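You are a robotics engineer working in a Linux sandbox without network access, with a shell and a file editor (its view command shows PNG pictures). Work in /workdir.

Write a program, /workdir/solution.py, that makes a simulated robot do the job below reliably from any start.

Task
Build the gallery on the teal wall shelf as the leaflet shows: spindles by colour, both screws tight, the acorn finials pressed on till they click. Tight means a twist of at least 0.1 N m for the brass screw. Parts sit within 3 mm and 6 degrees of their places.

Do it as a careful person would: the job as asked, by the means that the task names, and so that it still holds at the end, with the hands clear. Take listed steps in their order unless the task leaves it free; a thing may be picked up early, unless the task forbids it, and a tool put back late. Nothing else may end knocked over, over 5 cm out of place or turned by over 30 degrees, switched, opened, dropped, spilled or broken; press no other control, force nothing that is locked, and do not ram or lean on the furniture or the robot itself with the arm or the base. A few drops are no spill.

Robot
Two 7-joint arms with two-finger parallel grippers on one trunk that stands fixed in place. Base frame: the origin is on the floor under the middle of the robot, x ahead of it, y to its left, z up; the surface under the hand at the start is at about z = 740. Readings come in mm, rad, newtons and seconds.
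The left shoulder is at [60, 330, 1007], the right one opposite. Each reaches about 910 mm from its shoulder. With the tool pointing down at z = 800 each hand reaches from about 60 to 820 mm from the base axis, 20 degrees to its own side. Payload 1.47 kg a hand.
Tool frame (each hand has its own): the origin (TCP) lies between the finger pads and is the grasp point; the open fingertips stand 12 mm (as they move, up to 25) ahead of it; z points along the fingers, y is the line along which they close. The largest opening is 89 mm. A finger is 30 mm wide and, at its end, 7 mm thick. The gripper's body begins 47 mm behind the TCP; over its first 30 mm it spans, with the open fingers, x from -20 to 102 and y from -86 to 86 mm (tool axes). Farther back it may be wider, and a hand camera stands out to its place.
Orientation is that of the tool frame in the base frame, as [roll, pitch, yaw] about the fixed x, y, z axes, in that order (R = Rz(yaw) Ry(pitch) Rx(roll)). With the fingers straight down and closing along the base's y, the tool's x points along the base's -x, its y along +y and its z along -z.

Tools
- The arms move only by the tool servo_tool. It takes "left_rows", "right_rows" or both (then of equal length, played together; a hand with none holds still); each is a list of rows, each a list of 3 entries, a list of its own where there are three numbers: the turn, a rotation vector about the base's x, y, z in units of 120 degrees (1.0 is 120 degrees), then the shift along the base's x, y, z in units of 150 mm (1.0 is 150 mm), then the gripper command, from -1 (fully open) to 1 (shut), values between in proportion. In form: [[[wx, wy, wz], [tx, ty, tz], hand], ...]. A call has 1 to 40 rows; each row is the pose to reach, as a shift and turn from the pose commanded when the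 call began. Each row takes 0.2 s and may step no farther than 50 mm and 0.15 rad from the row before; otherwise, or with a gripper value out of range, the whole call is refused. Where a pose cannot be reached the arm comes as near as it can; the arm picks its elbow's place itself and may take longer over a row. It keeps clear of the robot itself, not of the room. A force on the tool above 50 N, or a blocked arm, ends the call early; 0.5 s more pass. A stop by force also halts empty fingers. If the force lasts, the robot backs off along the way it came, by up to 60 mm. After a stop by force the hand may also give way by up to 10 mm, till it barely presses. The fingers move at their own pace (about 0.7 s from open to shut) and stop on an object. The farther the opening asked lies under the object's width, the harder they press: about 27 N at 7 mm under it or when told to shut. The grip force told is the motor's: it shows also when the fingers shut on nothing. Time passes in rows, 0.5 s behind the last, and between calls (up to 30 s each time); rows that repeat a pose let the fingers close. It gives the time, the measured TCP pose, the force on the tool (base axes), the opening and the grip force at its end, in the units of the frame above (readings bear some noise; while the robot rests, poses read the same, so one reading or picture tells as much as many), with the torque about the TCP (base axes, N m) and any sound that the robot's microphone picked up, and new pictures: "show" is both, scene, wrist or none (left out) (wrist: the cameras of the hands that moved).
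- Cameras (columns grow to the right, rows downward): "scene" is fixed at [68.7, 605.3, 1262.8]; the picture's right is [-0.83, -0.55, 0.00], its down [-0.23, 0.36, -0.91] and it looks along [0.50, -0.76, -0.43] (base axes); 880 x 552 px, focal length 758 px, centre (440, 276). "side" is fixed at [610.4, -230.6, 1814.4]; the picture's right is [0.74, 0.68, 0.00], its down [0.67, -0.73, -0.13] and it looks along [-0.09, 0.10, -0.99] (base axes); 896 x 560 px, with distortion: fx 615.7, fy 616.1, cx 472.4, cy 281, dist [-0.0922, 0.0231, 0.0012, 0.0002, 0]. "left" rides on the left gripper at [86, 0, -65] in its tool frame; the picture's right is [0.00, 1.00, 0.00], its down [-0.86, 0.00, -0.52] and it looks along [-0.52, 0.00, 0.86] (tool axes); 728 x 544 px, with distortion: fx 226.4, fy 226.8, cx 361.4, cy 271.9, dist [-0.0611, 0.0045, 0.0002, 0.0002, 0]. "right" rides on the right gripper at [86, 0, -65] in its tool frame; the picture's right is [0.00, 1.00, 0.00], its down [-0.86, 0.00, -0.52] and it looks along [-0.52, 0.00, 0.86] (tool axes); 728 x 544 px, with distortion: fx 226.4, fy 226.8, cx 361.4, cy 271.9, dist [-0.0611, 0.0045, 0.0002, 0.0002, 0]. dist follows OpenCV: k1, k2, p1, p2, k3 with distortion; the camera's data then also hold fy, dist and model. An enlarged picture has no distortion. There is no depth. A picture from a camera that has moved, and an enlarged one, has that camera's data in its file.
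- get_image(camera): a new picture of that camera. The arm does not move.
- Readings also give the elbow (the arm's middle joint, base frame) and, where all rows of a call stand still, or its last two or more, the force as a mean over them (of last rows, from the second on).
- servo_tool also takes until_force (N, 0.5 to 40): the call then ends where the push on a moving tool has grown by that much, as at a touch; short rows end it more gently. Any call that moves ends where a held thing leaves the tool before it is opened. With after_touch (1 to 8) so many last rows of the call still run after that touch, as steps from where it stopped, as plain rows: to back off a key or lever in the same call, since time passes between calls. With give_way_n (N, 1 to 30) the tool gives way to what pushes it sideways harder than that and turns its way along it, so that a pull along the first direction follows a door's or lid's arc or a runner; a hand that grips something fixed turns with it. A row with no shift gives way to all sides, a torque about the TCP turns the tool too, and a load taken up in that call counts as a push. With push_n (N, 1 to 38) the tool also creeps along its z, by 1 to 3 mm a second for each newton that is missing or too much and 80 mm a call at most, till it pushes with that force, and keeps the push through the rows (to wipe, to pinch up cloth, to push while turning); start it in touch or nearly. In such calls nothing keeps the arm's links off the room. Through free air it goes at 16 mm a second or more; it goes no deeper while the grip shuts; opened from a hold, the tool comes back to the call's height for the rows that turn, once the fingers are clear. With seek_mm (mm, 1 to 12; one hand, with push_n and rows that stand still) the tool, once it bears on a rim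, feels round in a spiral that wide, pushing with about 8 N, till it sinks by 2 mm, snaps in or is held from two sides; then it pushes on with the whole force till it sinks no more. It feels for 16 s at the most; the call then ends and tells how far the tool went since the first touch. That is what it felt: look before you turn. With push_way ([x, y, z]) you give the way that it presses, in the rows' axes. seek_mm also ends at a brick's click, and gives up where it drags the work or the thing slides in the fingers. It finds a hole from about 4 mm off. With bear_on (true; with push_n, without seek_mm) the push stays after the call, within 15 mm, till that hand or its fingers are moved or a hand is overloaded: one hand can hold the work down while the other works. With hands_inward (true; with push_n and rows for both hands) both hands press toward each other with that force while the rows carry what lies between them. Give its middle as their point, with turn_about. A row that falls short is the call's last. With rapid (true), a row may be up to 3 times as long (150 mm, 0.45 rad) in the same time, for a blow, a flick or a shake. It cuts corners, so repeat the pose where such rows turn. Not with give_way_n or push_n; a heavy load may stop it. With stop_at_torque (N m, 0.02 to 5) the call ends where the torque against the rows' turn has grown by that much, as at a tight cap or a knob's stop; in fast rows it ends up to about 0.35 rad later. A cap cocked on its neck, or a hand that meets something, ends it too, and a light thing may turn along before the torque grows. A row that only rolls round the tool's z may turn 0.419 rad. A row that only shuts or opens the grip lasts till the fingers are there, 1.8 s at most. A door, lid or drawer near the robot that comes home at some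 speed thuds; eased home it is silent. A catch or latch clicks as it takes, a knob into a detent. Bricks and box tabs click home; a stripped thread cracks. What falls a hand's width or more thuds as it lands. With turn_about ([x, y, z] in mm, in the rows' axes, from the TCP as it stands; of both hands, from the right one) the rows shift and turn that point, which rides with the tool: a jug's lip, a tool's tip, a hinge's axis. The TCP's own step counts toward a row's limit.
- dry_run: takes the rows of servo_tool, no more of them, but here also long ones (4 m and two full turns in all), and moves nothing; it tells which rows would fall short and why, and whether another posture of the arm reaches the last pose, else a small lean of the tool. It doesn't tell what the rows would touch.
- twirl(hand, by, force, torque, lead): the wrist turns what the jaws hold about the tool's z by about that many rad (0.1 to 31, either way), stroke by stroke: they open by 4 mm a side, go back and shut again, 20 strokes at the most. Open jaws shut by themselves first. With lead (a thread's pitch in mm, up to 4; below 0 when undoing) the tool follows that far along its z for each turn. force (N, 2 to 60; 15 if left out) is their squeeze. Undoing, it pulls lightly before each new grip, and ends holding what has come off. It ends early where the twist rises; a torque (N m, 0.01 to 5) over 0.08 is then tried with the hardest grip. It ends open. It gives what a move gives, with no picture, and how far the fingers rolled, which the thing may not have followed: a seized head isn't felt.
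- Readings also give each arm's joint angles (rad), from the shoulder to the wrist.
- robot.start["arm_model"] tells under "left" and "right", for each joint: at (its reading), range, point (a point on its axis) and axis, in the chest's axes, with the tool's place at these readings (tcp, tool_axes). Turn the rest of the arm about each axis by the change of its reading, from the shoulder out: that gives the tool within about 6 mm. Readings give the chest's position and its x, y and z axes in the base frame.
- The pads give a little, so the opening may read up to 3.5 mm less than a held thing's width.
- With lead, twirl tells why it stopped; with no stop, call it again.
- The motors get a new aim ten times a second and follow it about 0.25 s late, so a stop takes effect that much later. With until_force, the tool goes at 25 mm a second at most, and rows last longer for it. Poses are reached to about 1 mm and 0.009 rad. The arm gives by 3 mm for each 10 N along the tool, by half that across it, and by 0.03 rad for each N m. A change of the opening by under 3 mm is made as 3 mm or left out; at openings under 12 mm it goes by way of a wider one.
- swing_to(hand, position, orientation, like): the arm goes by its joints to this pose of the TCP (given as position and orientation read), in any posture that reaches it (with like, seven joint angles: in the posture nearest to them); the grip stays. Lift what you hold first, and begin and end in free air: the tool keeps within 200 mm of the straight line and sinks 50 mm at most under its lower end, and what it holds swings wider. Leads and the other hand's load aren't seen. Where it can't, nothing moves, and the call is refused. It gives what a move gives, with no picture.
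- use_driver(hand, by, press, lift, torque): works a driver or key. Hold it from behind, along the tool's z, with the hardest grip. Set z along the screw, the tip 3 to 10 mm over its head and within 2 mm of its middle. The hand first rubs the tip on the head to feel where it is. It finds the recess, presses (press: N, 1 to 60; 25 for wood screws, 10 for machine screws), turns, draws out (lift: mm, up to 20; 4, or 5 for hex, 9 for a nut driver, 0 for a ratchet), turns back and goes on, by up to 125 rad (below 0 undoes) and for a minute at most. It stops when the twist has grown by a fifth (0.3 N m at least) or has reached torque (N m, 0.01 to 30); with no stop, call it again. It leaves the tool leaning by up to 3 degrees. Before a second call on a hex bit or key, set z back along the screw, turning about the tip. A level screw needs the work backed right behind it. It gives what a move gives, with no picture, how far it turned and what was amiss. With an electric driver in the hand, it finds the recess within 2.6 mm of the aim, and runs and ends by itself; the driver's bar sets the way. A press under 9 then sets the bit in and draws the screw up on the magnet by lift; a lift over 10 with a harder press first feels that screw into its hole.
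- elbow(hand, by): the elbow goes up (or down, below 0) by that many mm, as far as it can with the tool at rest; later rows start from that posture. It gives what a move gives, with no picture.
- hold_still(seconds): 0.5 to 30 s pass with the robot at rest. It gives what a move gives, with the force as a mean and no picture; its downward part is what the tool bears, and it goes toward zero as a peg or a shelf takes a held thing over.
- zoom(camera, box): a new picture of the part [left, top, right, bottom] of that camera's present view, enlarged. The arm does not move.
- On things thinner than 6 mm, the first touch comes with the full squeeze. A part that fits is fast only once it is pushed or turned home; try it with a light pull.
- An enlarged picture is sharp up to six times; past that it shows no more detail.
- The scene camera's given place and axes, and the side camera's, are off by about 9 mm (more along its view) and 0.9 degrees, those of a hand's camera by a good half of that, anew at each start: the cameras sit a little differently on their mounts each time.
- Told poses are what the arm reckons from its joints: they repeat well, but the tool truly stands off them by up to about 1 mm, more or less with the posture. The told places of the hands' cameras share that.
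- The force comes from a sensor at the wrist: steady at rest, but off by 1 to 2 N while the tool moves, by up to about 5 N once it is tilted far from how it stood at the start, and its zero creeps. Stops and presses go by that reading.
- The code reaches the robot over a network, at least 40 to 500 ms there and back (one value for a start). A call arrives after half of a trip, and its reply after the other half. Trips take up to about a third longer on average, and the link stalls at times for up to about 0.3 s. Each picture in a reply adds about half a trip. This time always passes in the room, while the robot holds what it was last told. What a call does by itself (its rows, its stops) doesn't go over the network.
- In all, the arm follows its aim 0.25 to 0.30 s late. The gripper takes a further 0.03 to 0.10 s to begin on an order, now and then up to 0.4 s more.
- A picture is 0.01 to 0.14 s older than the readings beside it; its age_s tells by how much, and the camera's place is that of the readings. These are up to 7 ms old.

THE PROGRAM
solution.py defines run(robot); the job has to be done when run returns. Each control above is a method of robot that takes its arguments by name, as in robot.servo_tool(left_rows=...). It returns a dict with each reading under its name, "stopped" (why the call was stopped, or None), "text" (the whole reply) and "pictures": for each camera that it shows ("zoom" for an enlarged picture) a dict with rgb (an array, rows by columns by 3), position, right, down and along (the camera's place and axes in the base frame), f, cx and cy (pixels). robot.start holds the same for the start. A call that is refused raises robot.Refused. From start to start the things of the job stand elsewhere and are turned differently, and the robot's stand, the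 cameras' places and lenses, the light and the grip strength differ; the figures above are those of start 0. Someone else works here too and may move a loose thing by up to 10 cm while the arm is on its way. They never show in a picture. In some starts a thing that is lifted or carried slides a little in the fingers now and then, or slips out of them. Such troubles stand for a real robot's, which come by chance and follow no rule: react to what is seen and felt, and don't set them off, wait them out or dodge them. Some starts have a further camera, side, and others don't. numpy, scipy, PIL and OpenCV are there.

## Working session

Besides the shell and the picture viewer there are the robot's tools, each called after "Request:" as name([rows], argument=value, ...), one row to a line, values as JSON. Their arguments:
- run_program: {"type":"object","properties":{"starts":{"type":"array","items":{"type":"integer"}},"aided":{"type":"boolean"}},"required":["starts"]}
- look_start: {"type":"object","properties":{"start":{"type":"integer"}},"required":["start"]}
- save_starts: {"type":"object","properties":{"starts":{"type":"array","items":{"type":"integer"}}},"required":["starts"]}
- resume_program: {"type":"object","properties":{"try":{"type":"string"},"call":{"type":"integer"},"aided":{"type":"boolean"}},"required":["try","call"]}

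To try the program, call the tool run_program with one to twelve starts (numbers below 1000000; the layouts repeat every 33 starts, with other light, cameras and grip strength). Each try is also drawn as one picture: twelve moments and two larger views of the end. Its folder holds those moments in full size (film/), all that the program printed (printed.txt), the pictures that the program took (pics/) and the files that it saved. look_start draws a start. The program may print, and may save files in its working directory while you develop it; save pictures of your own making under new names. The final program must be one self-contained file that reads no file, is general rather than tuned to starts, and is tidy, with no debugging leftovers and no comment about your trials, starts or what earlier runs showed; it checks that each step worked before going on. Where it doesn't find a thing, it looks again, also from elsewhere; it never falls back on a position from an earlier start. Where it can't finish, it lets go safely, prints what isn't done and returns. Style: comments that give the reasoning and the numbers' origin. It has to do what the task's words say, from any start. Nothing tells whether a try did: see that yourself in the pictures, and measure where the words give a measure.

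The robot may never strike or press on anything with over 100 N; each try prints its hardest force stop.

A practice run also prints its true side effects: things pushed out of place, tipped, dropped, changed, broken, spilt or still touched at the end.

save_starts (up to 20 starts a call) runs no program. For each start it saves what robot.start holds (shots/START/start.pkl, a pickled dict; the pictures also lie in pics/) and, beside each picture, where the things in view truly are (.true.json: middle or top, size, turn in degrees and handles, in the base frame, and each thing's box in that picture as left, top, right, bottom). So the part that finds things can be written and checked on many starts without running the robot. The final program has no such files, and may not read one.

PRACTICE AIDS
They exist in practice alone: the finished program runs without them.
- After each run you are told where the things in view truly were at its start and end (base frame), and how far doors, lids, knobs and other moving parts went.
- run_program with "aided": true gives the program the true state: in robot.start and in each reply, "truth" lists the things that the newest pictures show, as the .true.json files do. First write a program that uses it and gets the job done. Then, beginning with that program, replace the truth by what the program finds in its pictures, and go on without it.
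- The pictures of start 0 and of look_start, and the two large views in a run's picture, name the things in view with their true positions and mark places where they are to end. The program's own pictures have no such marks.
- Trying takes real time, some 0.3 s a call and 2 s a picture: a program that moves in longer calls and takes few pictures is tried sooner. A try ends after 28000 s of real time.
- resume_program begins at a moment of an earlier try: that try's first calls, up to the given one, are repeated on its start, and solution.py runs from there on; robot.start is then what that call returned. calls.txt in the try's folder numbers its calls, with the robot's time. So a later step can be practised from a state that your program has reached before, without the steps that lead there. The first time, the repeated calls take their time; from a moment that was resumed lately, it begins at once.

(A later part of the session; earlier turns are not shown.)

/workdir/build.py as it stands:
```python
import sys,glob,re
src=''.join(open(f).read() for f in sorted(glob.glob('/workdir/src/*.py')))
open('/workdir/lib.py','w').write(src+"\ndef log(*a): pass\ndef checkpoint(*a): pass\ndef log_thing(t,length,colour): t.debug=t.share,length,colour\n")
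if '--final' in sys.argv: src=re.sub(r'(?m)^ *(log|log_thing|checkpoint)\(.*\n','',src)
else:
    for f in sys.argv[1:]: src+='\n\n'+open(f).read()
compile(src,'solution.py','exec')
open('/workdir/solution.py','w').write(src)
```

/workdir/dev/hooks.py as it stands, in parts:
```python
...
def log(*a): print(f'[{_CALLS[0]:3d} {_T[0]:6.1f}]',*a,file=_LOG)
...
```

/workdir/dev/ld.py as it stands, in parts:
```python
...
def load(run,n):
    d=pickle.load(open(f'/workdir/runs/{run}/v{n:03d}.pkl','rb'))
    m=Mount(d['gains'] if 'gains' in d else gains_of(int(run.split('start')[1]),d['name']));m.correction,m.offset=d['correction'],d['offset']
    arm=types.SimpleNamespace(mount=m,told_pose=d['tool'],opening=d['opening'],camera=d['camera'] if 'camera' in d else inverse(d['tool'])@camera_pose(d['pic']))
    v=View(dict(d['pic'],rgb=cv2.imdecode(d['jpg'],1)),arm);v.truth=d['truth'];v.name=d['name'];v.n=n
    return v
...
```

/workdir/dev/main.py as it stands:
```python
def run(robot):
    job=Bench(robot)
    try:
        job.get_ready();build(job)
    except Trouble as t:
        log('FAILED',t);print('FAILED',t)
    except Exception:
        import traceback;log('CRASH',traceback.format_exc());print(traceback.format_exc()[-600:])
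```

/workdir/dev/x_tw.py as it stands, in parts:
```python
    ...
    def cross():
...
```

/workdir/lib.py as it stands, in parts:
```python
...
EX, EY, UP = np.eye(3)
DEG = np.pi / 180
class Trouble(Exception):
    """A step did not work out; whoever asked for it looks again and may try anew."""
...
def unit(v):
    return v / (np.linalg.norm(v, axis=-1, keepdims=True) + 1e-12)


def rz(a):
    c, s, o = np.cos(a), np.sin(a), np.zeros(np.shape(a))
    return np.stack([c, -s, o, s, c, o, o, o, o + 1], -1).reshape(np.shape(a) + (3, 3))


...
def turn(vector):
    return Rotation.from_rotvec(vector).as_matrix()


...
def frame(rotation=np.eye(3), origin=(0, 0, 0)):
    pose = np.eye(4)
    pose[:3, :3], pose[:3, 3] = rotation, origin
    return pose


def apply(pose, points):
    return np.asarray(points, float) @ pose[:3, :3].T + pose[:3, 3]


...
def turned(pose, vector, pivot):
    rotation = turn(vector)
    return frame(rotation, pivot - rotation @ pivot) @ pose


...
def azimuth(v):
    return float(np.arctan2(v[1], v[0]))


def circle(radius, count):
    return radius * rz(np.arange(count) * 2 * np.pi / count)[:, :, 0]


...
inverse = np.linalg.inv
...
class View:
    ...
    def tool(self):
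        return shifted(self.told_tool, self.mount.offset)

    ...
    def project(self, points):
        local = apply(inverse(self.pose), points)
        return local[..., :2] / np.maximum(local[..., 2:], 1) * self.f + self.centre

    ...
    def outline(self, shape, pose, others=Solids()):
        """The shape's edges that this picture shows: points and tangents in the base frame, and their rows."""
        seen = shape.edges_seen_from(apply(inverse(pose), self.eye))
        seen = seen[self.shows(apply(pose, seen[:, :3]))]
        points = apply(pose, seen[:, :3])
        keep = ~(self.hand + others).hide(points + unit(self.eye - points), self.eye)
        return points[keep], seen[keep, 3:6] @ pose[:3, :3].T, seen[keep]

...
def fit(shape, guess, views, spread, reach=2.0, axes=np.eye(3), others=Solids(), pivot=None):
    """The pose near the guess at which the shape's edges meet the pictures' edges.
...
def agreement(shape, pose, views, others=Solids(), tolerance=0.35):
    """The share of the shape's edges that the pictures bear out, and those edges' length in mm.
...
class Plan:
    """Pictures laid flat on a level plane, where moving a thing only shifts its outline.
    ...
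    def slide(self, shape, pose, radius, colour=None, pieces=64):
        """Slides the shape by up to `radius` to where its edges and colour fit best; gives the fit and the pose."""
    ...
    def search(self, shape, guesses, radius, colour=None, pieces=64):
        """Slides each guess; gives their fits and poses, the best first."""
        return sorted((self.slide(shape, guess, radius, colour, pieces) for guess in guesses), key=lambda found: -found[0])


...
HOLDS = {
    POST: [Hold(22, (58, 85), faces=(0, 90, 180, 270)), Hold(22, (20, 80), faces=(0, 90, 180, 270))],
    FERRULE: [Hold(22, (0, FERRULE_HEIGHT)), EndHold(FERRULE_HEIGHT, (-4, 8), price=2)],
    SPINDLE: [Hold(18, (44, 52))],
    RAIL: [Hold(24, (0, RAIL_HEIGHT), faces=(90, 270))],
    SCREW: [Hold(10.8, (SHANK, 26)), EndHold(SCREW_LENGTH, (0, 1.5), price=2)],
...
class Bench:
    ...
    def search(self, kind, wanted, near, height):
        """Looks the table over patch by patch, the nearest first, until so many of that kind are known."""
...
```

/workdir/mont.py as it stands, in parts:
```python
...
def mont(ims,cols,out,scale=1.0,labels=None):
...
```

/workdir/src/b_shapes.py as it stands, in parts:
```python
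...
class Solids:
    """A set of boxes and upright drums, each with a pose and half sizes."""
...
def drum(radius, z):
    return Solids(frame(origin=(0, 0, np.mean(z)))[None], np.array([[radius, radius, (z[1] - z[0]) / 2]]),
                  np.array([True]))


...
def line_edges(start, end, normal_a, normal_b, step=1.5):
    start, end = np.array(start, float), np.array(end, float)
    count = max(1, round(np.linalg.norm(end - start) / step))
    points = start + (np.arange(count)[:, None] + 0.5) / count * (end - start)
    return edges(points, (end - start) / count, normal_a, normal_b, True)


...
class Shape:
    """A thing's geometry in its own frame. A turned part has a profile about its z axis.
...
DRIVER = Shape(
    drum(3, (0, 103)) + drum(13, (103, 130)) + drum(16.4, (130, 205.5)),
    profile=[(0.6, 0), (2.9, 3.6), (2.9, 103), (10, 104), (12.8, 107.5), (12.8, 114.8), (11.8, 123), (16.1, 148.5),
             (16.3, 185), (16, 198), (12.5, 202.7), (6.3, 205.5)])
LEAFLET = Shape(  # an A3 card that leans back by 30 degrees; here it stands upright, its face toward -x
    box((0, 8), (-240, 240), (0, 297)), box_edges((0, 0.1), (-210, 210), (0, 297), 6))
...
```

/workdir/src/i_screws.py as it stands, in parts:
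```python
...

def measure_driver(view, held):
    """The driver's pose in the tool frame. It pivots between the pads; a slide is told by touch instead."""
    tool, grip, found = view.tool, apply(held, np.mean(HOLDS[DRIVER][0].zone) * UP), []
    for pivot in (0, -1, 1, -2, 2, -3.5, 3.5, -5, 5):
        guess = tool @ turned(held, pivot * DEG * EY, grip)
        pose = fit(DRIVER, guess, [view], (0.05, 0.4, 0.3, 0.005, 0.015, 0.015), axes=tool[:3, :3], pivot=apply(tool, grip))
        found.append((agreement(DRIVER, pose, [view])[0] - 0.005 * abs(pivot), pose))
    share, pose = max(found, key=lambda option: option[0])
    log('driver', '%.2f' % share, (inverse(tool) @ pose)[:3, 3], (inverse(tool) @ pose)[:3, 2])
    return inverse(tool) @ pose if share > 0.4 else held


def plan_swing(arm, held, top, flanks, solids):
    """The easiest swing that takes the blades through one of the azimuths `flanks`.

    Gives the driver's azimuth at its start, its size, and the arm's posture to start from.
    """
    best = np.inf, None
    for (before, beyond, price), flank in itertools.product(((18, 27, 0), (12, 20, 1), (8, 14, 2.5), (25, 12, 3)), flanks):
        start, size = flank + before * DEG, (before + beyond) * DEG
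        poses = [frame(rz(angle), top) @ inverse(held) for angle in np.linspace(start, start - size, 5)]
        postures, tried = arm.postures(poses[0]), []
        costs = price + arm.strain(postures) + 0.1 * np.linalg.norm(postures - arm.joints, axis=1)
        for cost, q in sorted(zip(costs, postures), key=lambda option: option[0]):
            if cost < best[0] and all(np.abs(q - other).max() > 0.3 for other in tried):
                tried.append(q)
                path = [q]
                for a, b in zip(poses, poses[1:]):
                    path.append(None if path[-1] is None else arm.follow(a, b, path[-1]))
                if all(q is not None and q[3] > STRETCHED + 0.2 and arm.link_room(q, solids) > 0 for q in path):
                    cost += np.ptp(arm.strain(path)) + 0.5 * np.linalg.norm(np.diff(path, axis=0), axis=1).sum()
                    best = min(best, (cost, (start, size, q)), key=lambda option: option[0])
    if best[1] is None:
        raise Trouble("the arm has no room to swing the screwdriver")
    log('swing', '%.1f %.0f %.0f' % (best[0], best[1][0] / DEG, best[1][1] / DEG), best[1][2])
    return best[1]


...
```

View /workdir/pics/m.png

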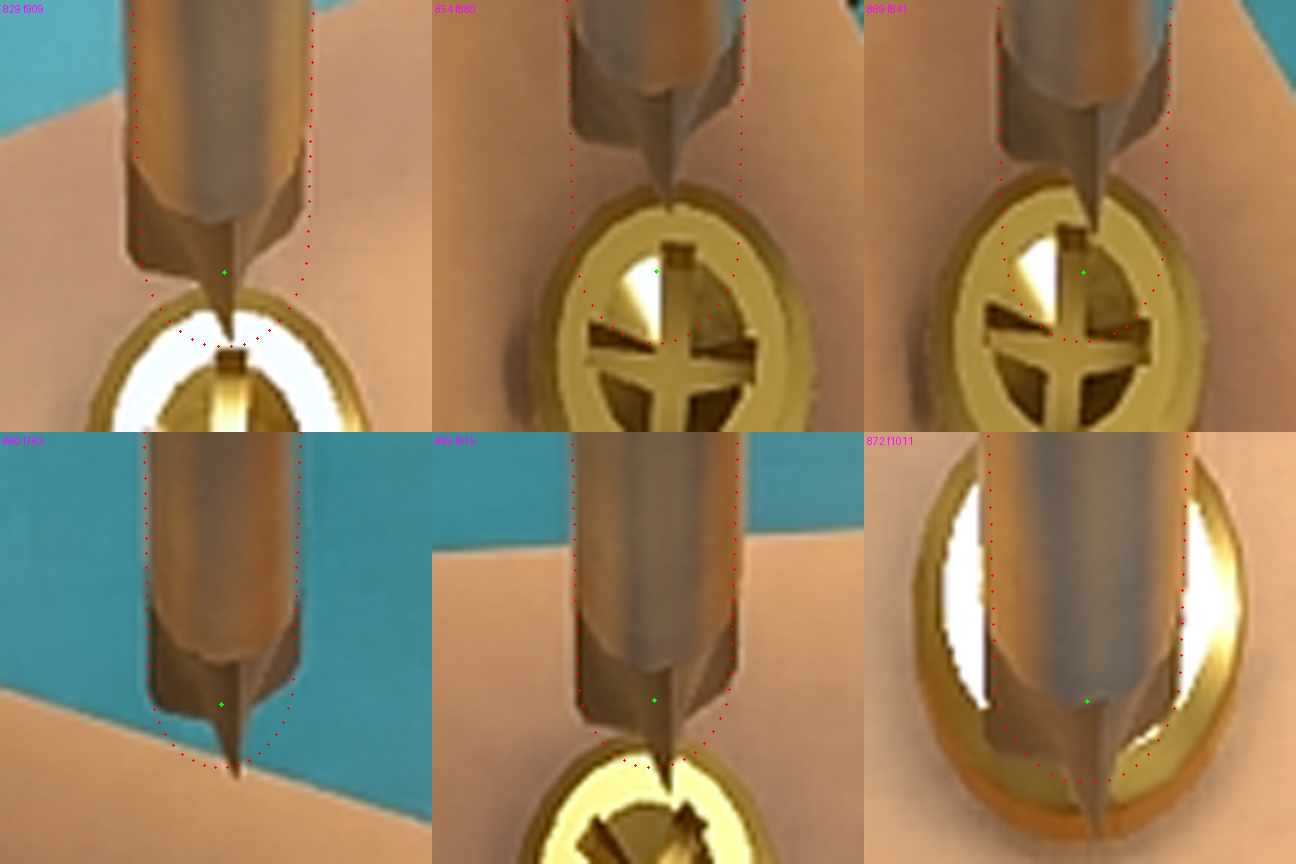

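```bash
cd /workdir; python3 - <<'E'
s=open('src/b_shapes.py').read()
s=s.replace('''LEAFLET = Shape(''','''DRIVER_TIP = Shape(  # the end of the shank with its four blades, two of them along x
    drum(3, (0, 45)), *(line_edges(way * a + low * UP, way * b + high * UP, UP, UP, 0.7) for way in circle(1, 4)
                        for a, low, b, high in ((0.8, 0, 2.9, 3.6), (2.9, 3.6, 2.9, 15))),
    profile=[(2.85, 15), (2.9, 15.1), (2.9, 45)])
LEAFLET = Shape(''')
open('src/b_shapes.py','w').write(s)
s=open('src/i_screws.py').read()
old=s[s.index("def measure_driver("):s.index("def plan_swing")]
new='''def measure_driver(view, held):
    """The upright driver's pose in the tool frame, with its x axis along a blade. It pivots between the pads."""
    pose = view.tool @ held
    guesses = [pose @ frame(rz(spin)) for spin in np.arange(-45, 45, 7.5) * DEG]
    found = Plan([view], pose[:3, 3], 30, 0.2).search(DRIVER_TIP, guesses, 7, pieces=120)
    fits = [fit(DRIVER_TIP, guess, [view], (0.5, 0.5, 0.01, 1e-3, 1e-3, 0.1), 0.8, pivot=guess[:3, 3]) for _, guess in found[:3]]
    share, tip = max(((agreement(DRIVER_TIP, tip, [view], tolerance=0.2)[0], tip) for tip in fits), key=lambda f: f[0])
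    log('driver', '%.2f' % share, (inverse(view.tool) @ tip)[:3, 3], '%.2f %.0f' % (found[0][0], azimuth((inverse(pose) @ tip)[:, 0]) / DEG))
    if share < 0.5:
        raise Trouble("the screwdriver is not as it was in the hand")
    axis = unit(apply(pose, np.mean(HOLDS[DRIVER][0].zone) * UP) - tip[:3, 3])
    return inverse(view.tool) @ turned(tip, np.cross(tip[:3, 2], axis), tip[:3, 3])


'''
s=s.replace(old,new);open('src/i_screws.py','w').write(s)
E
python3 build.py dev/hooks.py dev/main.py; cd dev; cat > t_tip.py <<'E'
from ld import *
from mont import mont
import sys,re,time
lib.log=lambda *a:print(*a,end=' ')
ims=[];lab=[]
for run in sys.argv[1:]:
    txt=open(f'/workdir/runs/{run}/log.txt').read()
    for m in re.finditer(r'\[ *(\d+) +[0-9.]+\] driver \S+ \[([^]]*)\] \[([^]]*)\]',txt):
        c=m[1];n=int(re.search(r'\[ *%s +[0-9.]+\] view (\d+)'%c,txt).group(1));v=load(run,n)
        o=np.array([-155,0,19.]);ax=unit(np.array([0,0,10.])-o);x=unit(np.cross(-EY,ax));held=frame(np.stack([x,np.cross(ax,x),ax],1),o)
        print(c,m[2],end=' ');t0=time.time()
        try: held=measure_driver(v,held)
        except Trouble: print('FAIL',end='')
        print('%.1fs'%(time.time()-t0))
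        p=v.tool@held;c0=v.project(p[:3,3]);k=3;r=34
        x,y=int(c0[0])-r,int(c0[1])-r-8
        im=cv2.resize(v.rgb[y:y+2*r,x:x+2*r],None,fx=k,fy=k,interpolation=cv2.INTER_CUBIC)
        P,T,_=v.outline(DRIVER_TIP,p)
        for q in v.project(P): cv2.circle(im,tuple(((q-(x,y)+.5)*k).astype(int).tolist()),0,(255,0,0),-1)
        ims.append(im);lab.append(f'{c}')
mont(ims[:30],6,'/workdir/pics/m.png',1,lab[:30])
E
python3 t_tip.py 020_start14 | cut -c1-100 | head -40
```

```text
826 -154.93    0.14   20.58 driver 0.60 [-154.53    0.69   27.35] 0.44 -17 0.1s
829 -154.88    0.41   21.07 driver 0.73 [-154.88    0.27   20.97] 0.51 10 0.1s
839 -155.04   -0.29   17.88 driver 0.71 [-154.94   -0.36   19.94] 0.46 16 0.1s
844 -155.     -0.38   18.78 driver 0.75 [-154.95   -0.32   20.16] 0.52 16 0.1s
854 -155.09   -0.16   16.37 driver 0.62 [-154.96    0.1    19.83] 0.38 9 0.1s
864 -155.13   -0.88   14.5  driver 0.56 [-155.07   -1.02   15.38] 0.42 21 0.1s
869 -155.17   -0.67   11.58 driver 0.60 [-155.1    -0.31   14.78] 0.39 8 0.1s
880 -155.13   -0.63   14.62 driver 0.59 [-154.96   -0.56   15.03] 0.56 16 0.1s
889 -155.11   -0.44   15.19 driver 0.75 [-155.11   -0.26   14.35] 0.51 10 0.1s
900 -155.13    0.24   14.25 driver 0.71 [-155.03    0.21   17.83] 0.42 -11 0.1s
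910 -155.13   -0.31   14.39 driver 0.73 [-155.14   -0.13   12.87] 0.46 21 0.1s
921 -155.14   -0.27   13.84 driver 0.48 [-155.06   -0.3    14.41] 0.46 -6 FAIL0.1s
926 -155.11   -0.44   15.04 driver 0.72 [-155.11   -0.25   14.52] 0.46 13 0.1s
937 -155.13    0.     14.05 driver 0.55 [-155.08    0.12   15.04] 0.44 3 0.1s
946 -155.16    0.11   11.53 driver 0.61 [-155.09    0.32   15.17] 0.37 15 0.1s
957 -155.11   -1.11   14.64 driver 0.70 [-155.     -0.81   13.96] 0.53 12 0.1s
992 -154.76    1.38   20.97 driver 0.66 [-154.96    1.09   19.67] 0.49 19 0.1s
1002 -155.04    1.43   14.86 driver 0.62 [-154.94    1.37   19.62] 0.39 25 0.1s
1013 -154.72   -0.16   21.37 driver 0.61 [-154.98   -0.08   20.25] 0.54 -0 0.1s
1022 -154.68    0.09   21.69 driver 0.75 [-154.93    0.12   20.01] 0.51 9 0.1s
1033 -154.65    0.65   21.84 driver 0.71 [-154.53    0.79   25.34] 0.46 -11 0.1s
1043 -154.49    0.08   23.6  driver 0.73 [-154.87    0.17   20.57] 0.53 23 0.1s
1054 -154.53    0.92   23.12 driver 0.66 [-154.78    0.93   21.94] 0.47 11 0.1s
1059 -154.5     0.52   23.56 driver 0.77 [-154.75    0.59   21.99] 0.47 2 0.1s
1070 -154.47    0.73   23.86 driver 0.57 [-154.75    0.91   22.54] 0.48 8 0.1s
1079 -154.71    1.09   21.12 driver 0.70 [-154.68    1.01   22.59] 0.43 14 0.1s
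1089 -154.86   -0.04   18.69 driver 0.53 [-154.65   -0.25   24.43] 0.40 17 0.1s
```

View /workdir/pics/m.png

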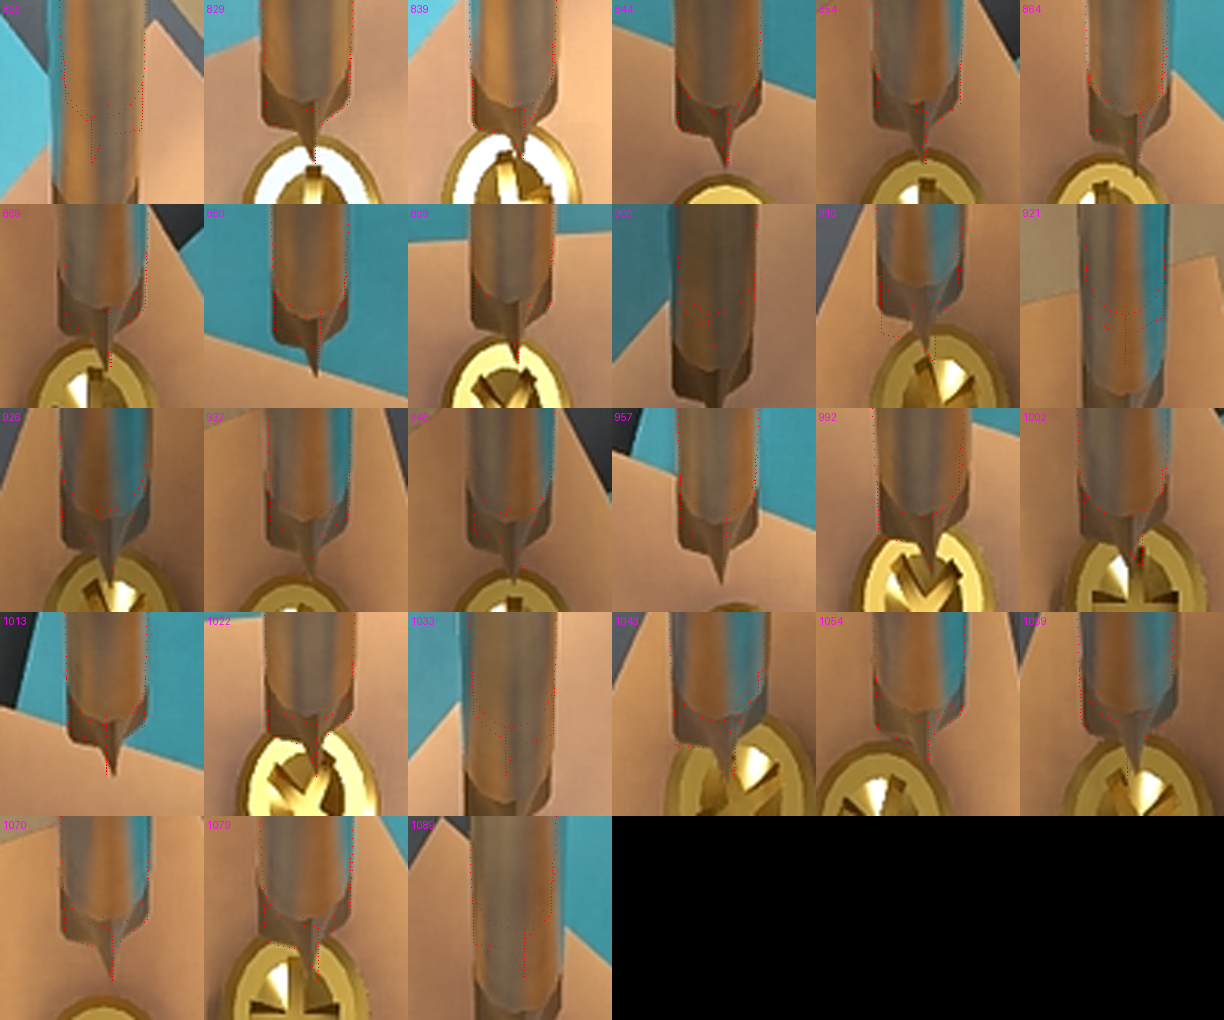

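```bash
cd /workdir; python3 - <<'E'
s=open('src/b_shapes.py').read()
old=s[s.index("DRIVER_TIP = Shape("):s.index("LEAFLET = Shape(")]
s=s.replace(old,'''DRIVER_TIP = Shape(  # its four blades, two of them along x, and the rim at which the round shank ends
    Solids(), *(line_edges(way * a + low * UP, way * b + high * UP, UP, UP, 0.7) for way in circle(1, 4)
                for a, low, b, high in ((0.8, 0, 2.9, 3.6), (2.9, 3.6, 2.9, 15))),
    profile=[(2.9, 15), (2.9, 18), (2.8, 19)])
''')
open('src/b_shapes.py','w').write(s)
s=open('src/i_screws.py').read()
old=s[s.index("def measure_driver("):s.index("def plan_swing")]
new='''def measure_driver(view, held, blades):
    """The upright driver's pose in the tool frame. It pivots between the pads, so its tip is looked for."""
    pose, found = view.tool @ held, []
    plan = Plan([view], pose[:3, 3], 32, 0.2)
    for pivot in np.arange(-12, 12.1, 2):
        score, tip = plan.slide(DRIVER_TIP, pose @ frame(rz(blades), pivot * EX), 2.2, pieces=100)
        tip = fit(DRIVER_TIP, tip, [view], (0.4, 0.4, 0.01, 1e-3, 1e-3, 1e-3), 0.8)
        found.append((score * agreement(DRIVER_TIP, tip, [view], tolerance=0.2)[0] - 0.002 * abs(pivot), tip[:3, 3]))
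    tip = max(found, key=lambda option: option[0])[1]
    log('driver', '%.2f' % max(f[0] for f in found), apply(inverse(view.tool), tip), np.array([f[0] for f in found]))
    grip = apply(pose, np.mean(HOLDS[DRIVER][0].zone) * UP)
    return inverse(view.tool) @ frame(turn(np.cross(pose[:3, 2], unit(grip - tip))) @ pose[:3, :3], tip)


'''
s=s.replace(old,new);open('src/i_screws.py','w').write(s)
s=open('src/b_shapes.py').read()
s=s.replace("(2.9, 18), (2.8, 19)])","(2.9, 18), (2.8, 19)], crease=100 * DEG)")
open('src/b_shapes.py','w').write(s)
E
python3 build.py dev/hooks.py dev/main.py; cd dev; sed -i 's/measure_driver(v,held)/measure_driver(v,held,12*DEG)/; s/p=v.tool@held;/p=v.tool@held@frame(rz(12*DEG));/' t_tip.py; python3 t_tip.py 020_start14 019_start14 | cut -c1-150 | sed 's/  */ /g; s/0\././g' | head -60
```

```text
826 -154.93 .14 2.58 driver .35 [-155.4 2.17 12.02] [.08 .27 .33 .35 .25 .2 .22 .23 .22 .14 .2 .19 .16] .2s
829 -154.88 .41 21.07 driver .30 [-155.39 1.17 12.13] [.1 .14 .23 .3 .22 .15 .27 .26 .27 .11 .11 .1 .1 ] .2s
839 -155.04 -.29 17.88 driver .31 [-155.42 .46 11.76] [.12 .31 .3 .3 .22 .25 .25 .27 .24 .15 .14 .17 .14] .2s
844 -155. -.38 18.78 driver .32 [-154.96 -.21 2.11] [.2 .27 .26 .14 .09 .17 .32 .31 .15 .07 .07 .06 .06] .2s
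854 -155.09 -.16 16.37 driver .23 [-154.94 .02 19.82] [.19 .19 .22 .21 .11 .19 .22 .23 .19 .13 .12 .12 .12] .2s
864 -155.13 -.88 14.5 driver .30 [-155.68 -2.33 6.58] [.3 .1 .18 .2 .19 .23 .15 .14 .14 .13 .13 .14 .12] .1s
869 -155.17 -.67 11.58 driver .21 [-155.61 -1.15 7.25] [.21 .21 .13 .21 .21 .21 .16 .11 .09 .14 .13 .13 .14] .1s
880 -155.13 -.63 14.62 driver .31 [-155.23 -.57 15.01] [.05 . .3 .28 .31 .29 .16 .15 .13 .12 .08 .05 .06] .1s
889 -155.11 -.44 15.19 driver .25 [-155.63 -1.02 6.82] [.23 .25 .14 .23 .21 .22 .1 .08 .08 .08 .11 .09 .09] .1s
900 -155.13 .24 14.25 driver .30 [-155.75 .64 4.76] [.3 .24 .18 .19 .17 .19 .11 .11 .1 .04 .04 .04 .03] .2s
910 -155.13 -.31 14.39 driver .22 [-155.35 -.04 12.82] [.18 .16 .21 .22 .19 .22 .14 .19 .19 .19 .19 .17 .18] .1s
921 -155.14 -.27 13.84 driver .20 [-155.43 -.15 13.27] [.18 .07 .2 .16 .18 .15 .14 .13 .14 .12 .11 .1 .1 ] .1s
926 -155.11 -.44 15.04 driver .22 [-155.17 -.28 14.67] [.14 .13 .21 .21 .2 .22 .14 .09 .17 .17 .16 .16 .16] .1s
937 -155.13 . 14.05 driver .21 [-155.72 -.88 5.64] [.21 .06 .15 .17 .17 .18 .09 .08 .07 .12 .12 .1 .11] .1s
946 -155.16 .11 11.53 driver .22 [-155.73 -.56 5.26] [.22 .14 .13 .17 .18 .18 .1 .1 .1 .1 .09 .1 .11] .1s
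957 -155.11 -1.11 14.64 driver .26 [-155.35 -.81 13.12] [.1 .09 .22 .26 .24 .11 .12 .1 .07 .06 .06 .08 .1 ] .2s
992 -154.76 1.38 2.97 driver .28 [-155.42 .63 11.77] [.08 .13 .28 .28 .24 .15 .19 .2 .08 .1 .09 .06 .11] .2s
1002 -155.04 1.43 14.86 driver .22 [-155.4 1.23 11.66] [.03 .11 .22 .21 .11 .13 .21 .2 .14 .14 .14 .11 .12] .2s
1013 -154.72 -.16 21.37 driver .35 [-154.9 -.05 2.09] [.19 .11 .06 .03 .03 .21 .34 .35 .17 .16 .13 .13 .07] .2s
1022 -154.68 .09 21.69 driver .29 [-155.4 -.54 12.29] [. .1 .27 .29 .21 .17 .2 .19 .12 .1 .09 .07 .1 ] .1s
1033 -154.65 .65 21.84 driver .32 [-154.95 .54 2.51] [.1 .19 .27 .23 .24 .22 .32 .29 .32 .16 .16 .17 .11] .2s
1043 -154.49 .08 23.6 driver .30 [-154.88 .23 2.46] [-.02 .03 .12 .08 .12 .23 .3 .29 .28 .16 .15 .13 .17] .2
1054 -154.53 .92 23.12 driver .25 [-154.81 1.03 22.06] [-.02 .08 .19 .19 .18 .09 .2 .25 .25 .13 .12 .1 .1 ] .1
1059 -154.5 .52 23.56 driver .26 [-154.78 .62 22.19] [-.02 .02 .09 .11 .12 .12 .17 .26 .26 .25 .13 .12 .04] .1
1070 -154.47 .73 23.86 driver .24 [-154.77 .98 22.59] [.11 .15 .19 .19 .12 .1 .15 .24 .23 .21 .11 .11 .11] .1s
1079 -154.71 1.09 21.12 driver .29 [-155.33 -.66 14.63] [-.02 .01 .16 .28 .28 .29 .12 .27 .28 .24 .09 .11 .12] .1
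1089 -154.86 -.04 18.69 driver .26 [-155.43 .34 11.5 ] [.15 .26 .26 .24 .17 .16 .17 .17 .16 .11 .09 .08 .07] .1s
791 -153.87 -.18 21.04 driver .32 [-154.91 .04 2.49] [.1 .24 .28 .28 .19 .22 .3 .32 .26 .12 .12 .09 .07] .1s
797 -152.98 .23 22.06 driver .24 [-155.39 -.69 12.43] [.05 .2 .19 .24 .24 .16 .22 .22 .2 .12 .11 .1 .08] .2s
807 -152.12 .01 21.15 driver .30 [-154.9 .05 2.84] [.06 .18 .29 .28 .25 .21 .28 .3 .29 .19 .11 .15 .14] .2s
814 -151.8 .2 2.63 driver .24 [-155.3 -1.73 14.54] [. .12 .23 .2 .21 .24 .2 .2 .2 .14 .14 .11 .1 ] .2s
822 -147.66 .35 18.79 driver .25 [-154.89 .6 2.89] [.04 .11 .22 .18 .15 .16 .24 .25 .24 .13 .14 .13 .13] .1s
832 -143.81 -.27 17.47 driver .27 [-155.51 .09 9.6 ] [.27 .26 .26 .22 .19 .19 .22 .14 .12 .13 .14 .14 .14] .1s
842 -143.68 -.01 17.45 driver .23 [-155.11 -. 16.51] [.11 .19 .21 .22 .23 .21 .21 .11 .12 .13 .13 .1 .06] .1s
868 -151.49 -1.89 22.22 driver .33 [-155.4 1.04 12.23] [.1 .3 .33 .33 .13 .12 .19 .32 .31 .13 .07 .08 .15] .1s
895 -151.49 -.37 2.24 driver .23 [-154.88 -.17 2.8 ] [. .13 .22 .23 .19 .18 .23 .21 .22 .14 .14 .13 .11] .1s
922 -153.66 -.32 21.68 driver .26 [-155.33 .13 13.04] [.06 .15 .26 .25 .26 .16 .24 .25 .23 .08 .1 .13 .13] .1s
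949 -154.55 -.81 21.46 driver .23 [-155.33 .76 13.16] [.02 .13 .23 .22 .22 .17 .22 .22 .11 .13 .12 .12 .12] .2s
961 -153.19 -.42 2.76 driver .23 [-154.94 -.16 2.26] [. .14 .21 .22 .18 .19 .22 .23 .22 .19 .13 .13 .12] .2s
971 -152.75 -.76 2.1 driver .26 [-154.99 -.52 19.46] [.14 .24 .17 .23 .18 .23 .25 .26 .16 .16 .08 .06 .07] .1s
976 -148.63 -.66 18.8 driver .25 [-154.99 -.65 19.46] [.17 .15 .2 .2 .14 .23 .23 .25 .16 .15 .14 .12 .11] .1s
986 -152.39 -.9 18.51 driver .26 [-155.06 -.63 18.06] [.23 .23 .24 .19 .19 .23 .26 .11 .09 .08 .09 .09 .08] .1s
```

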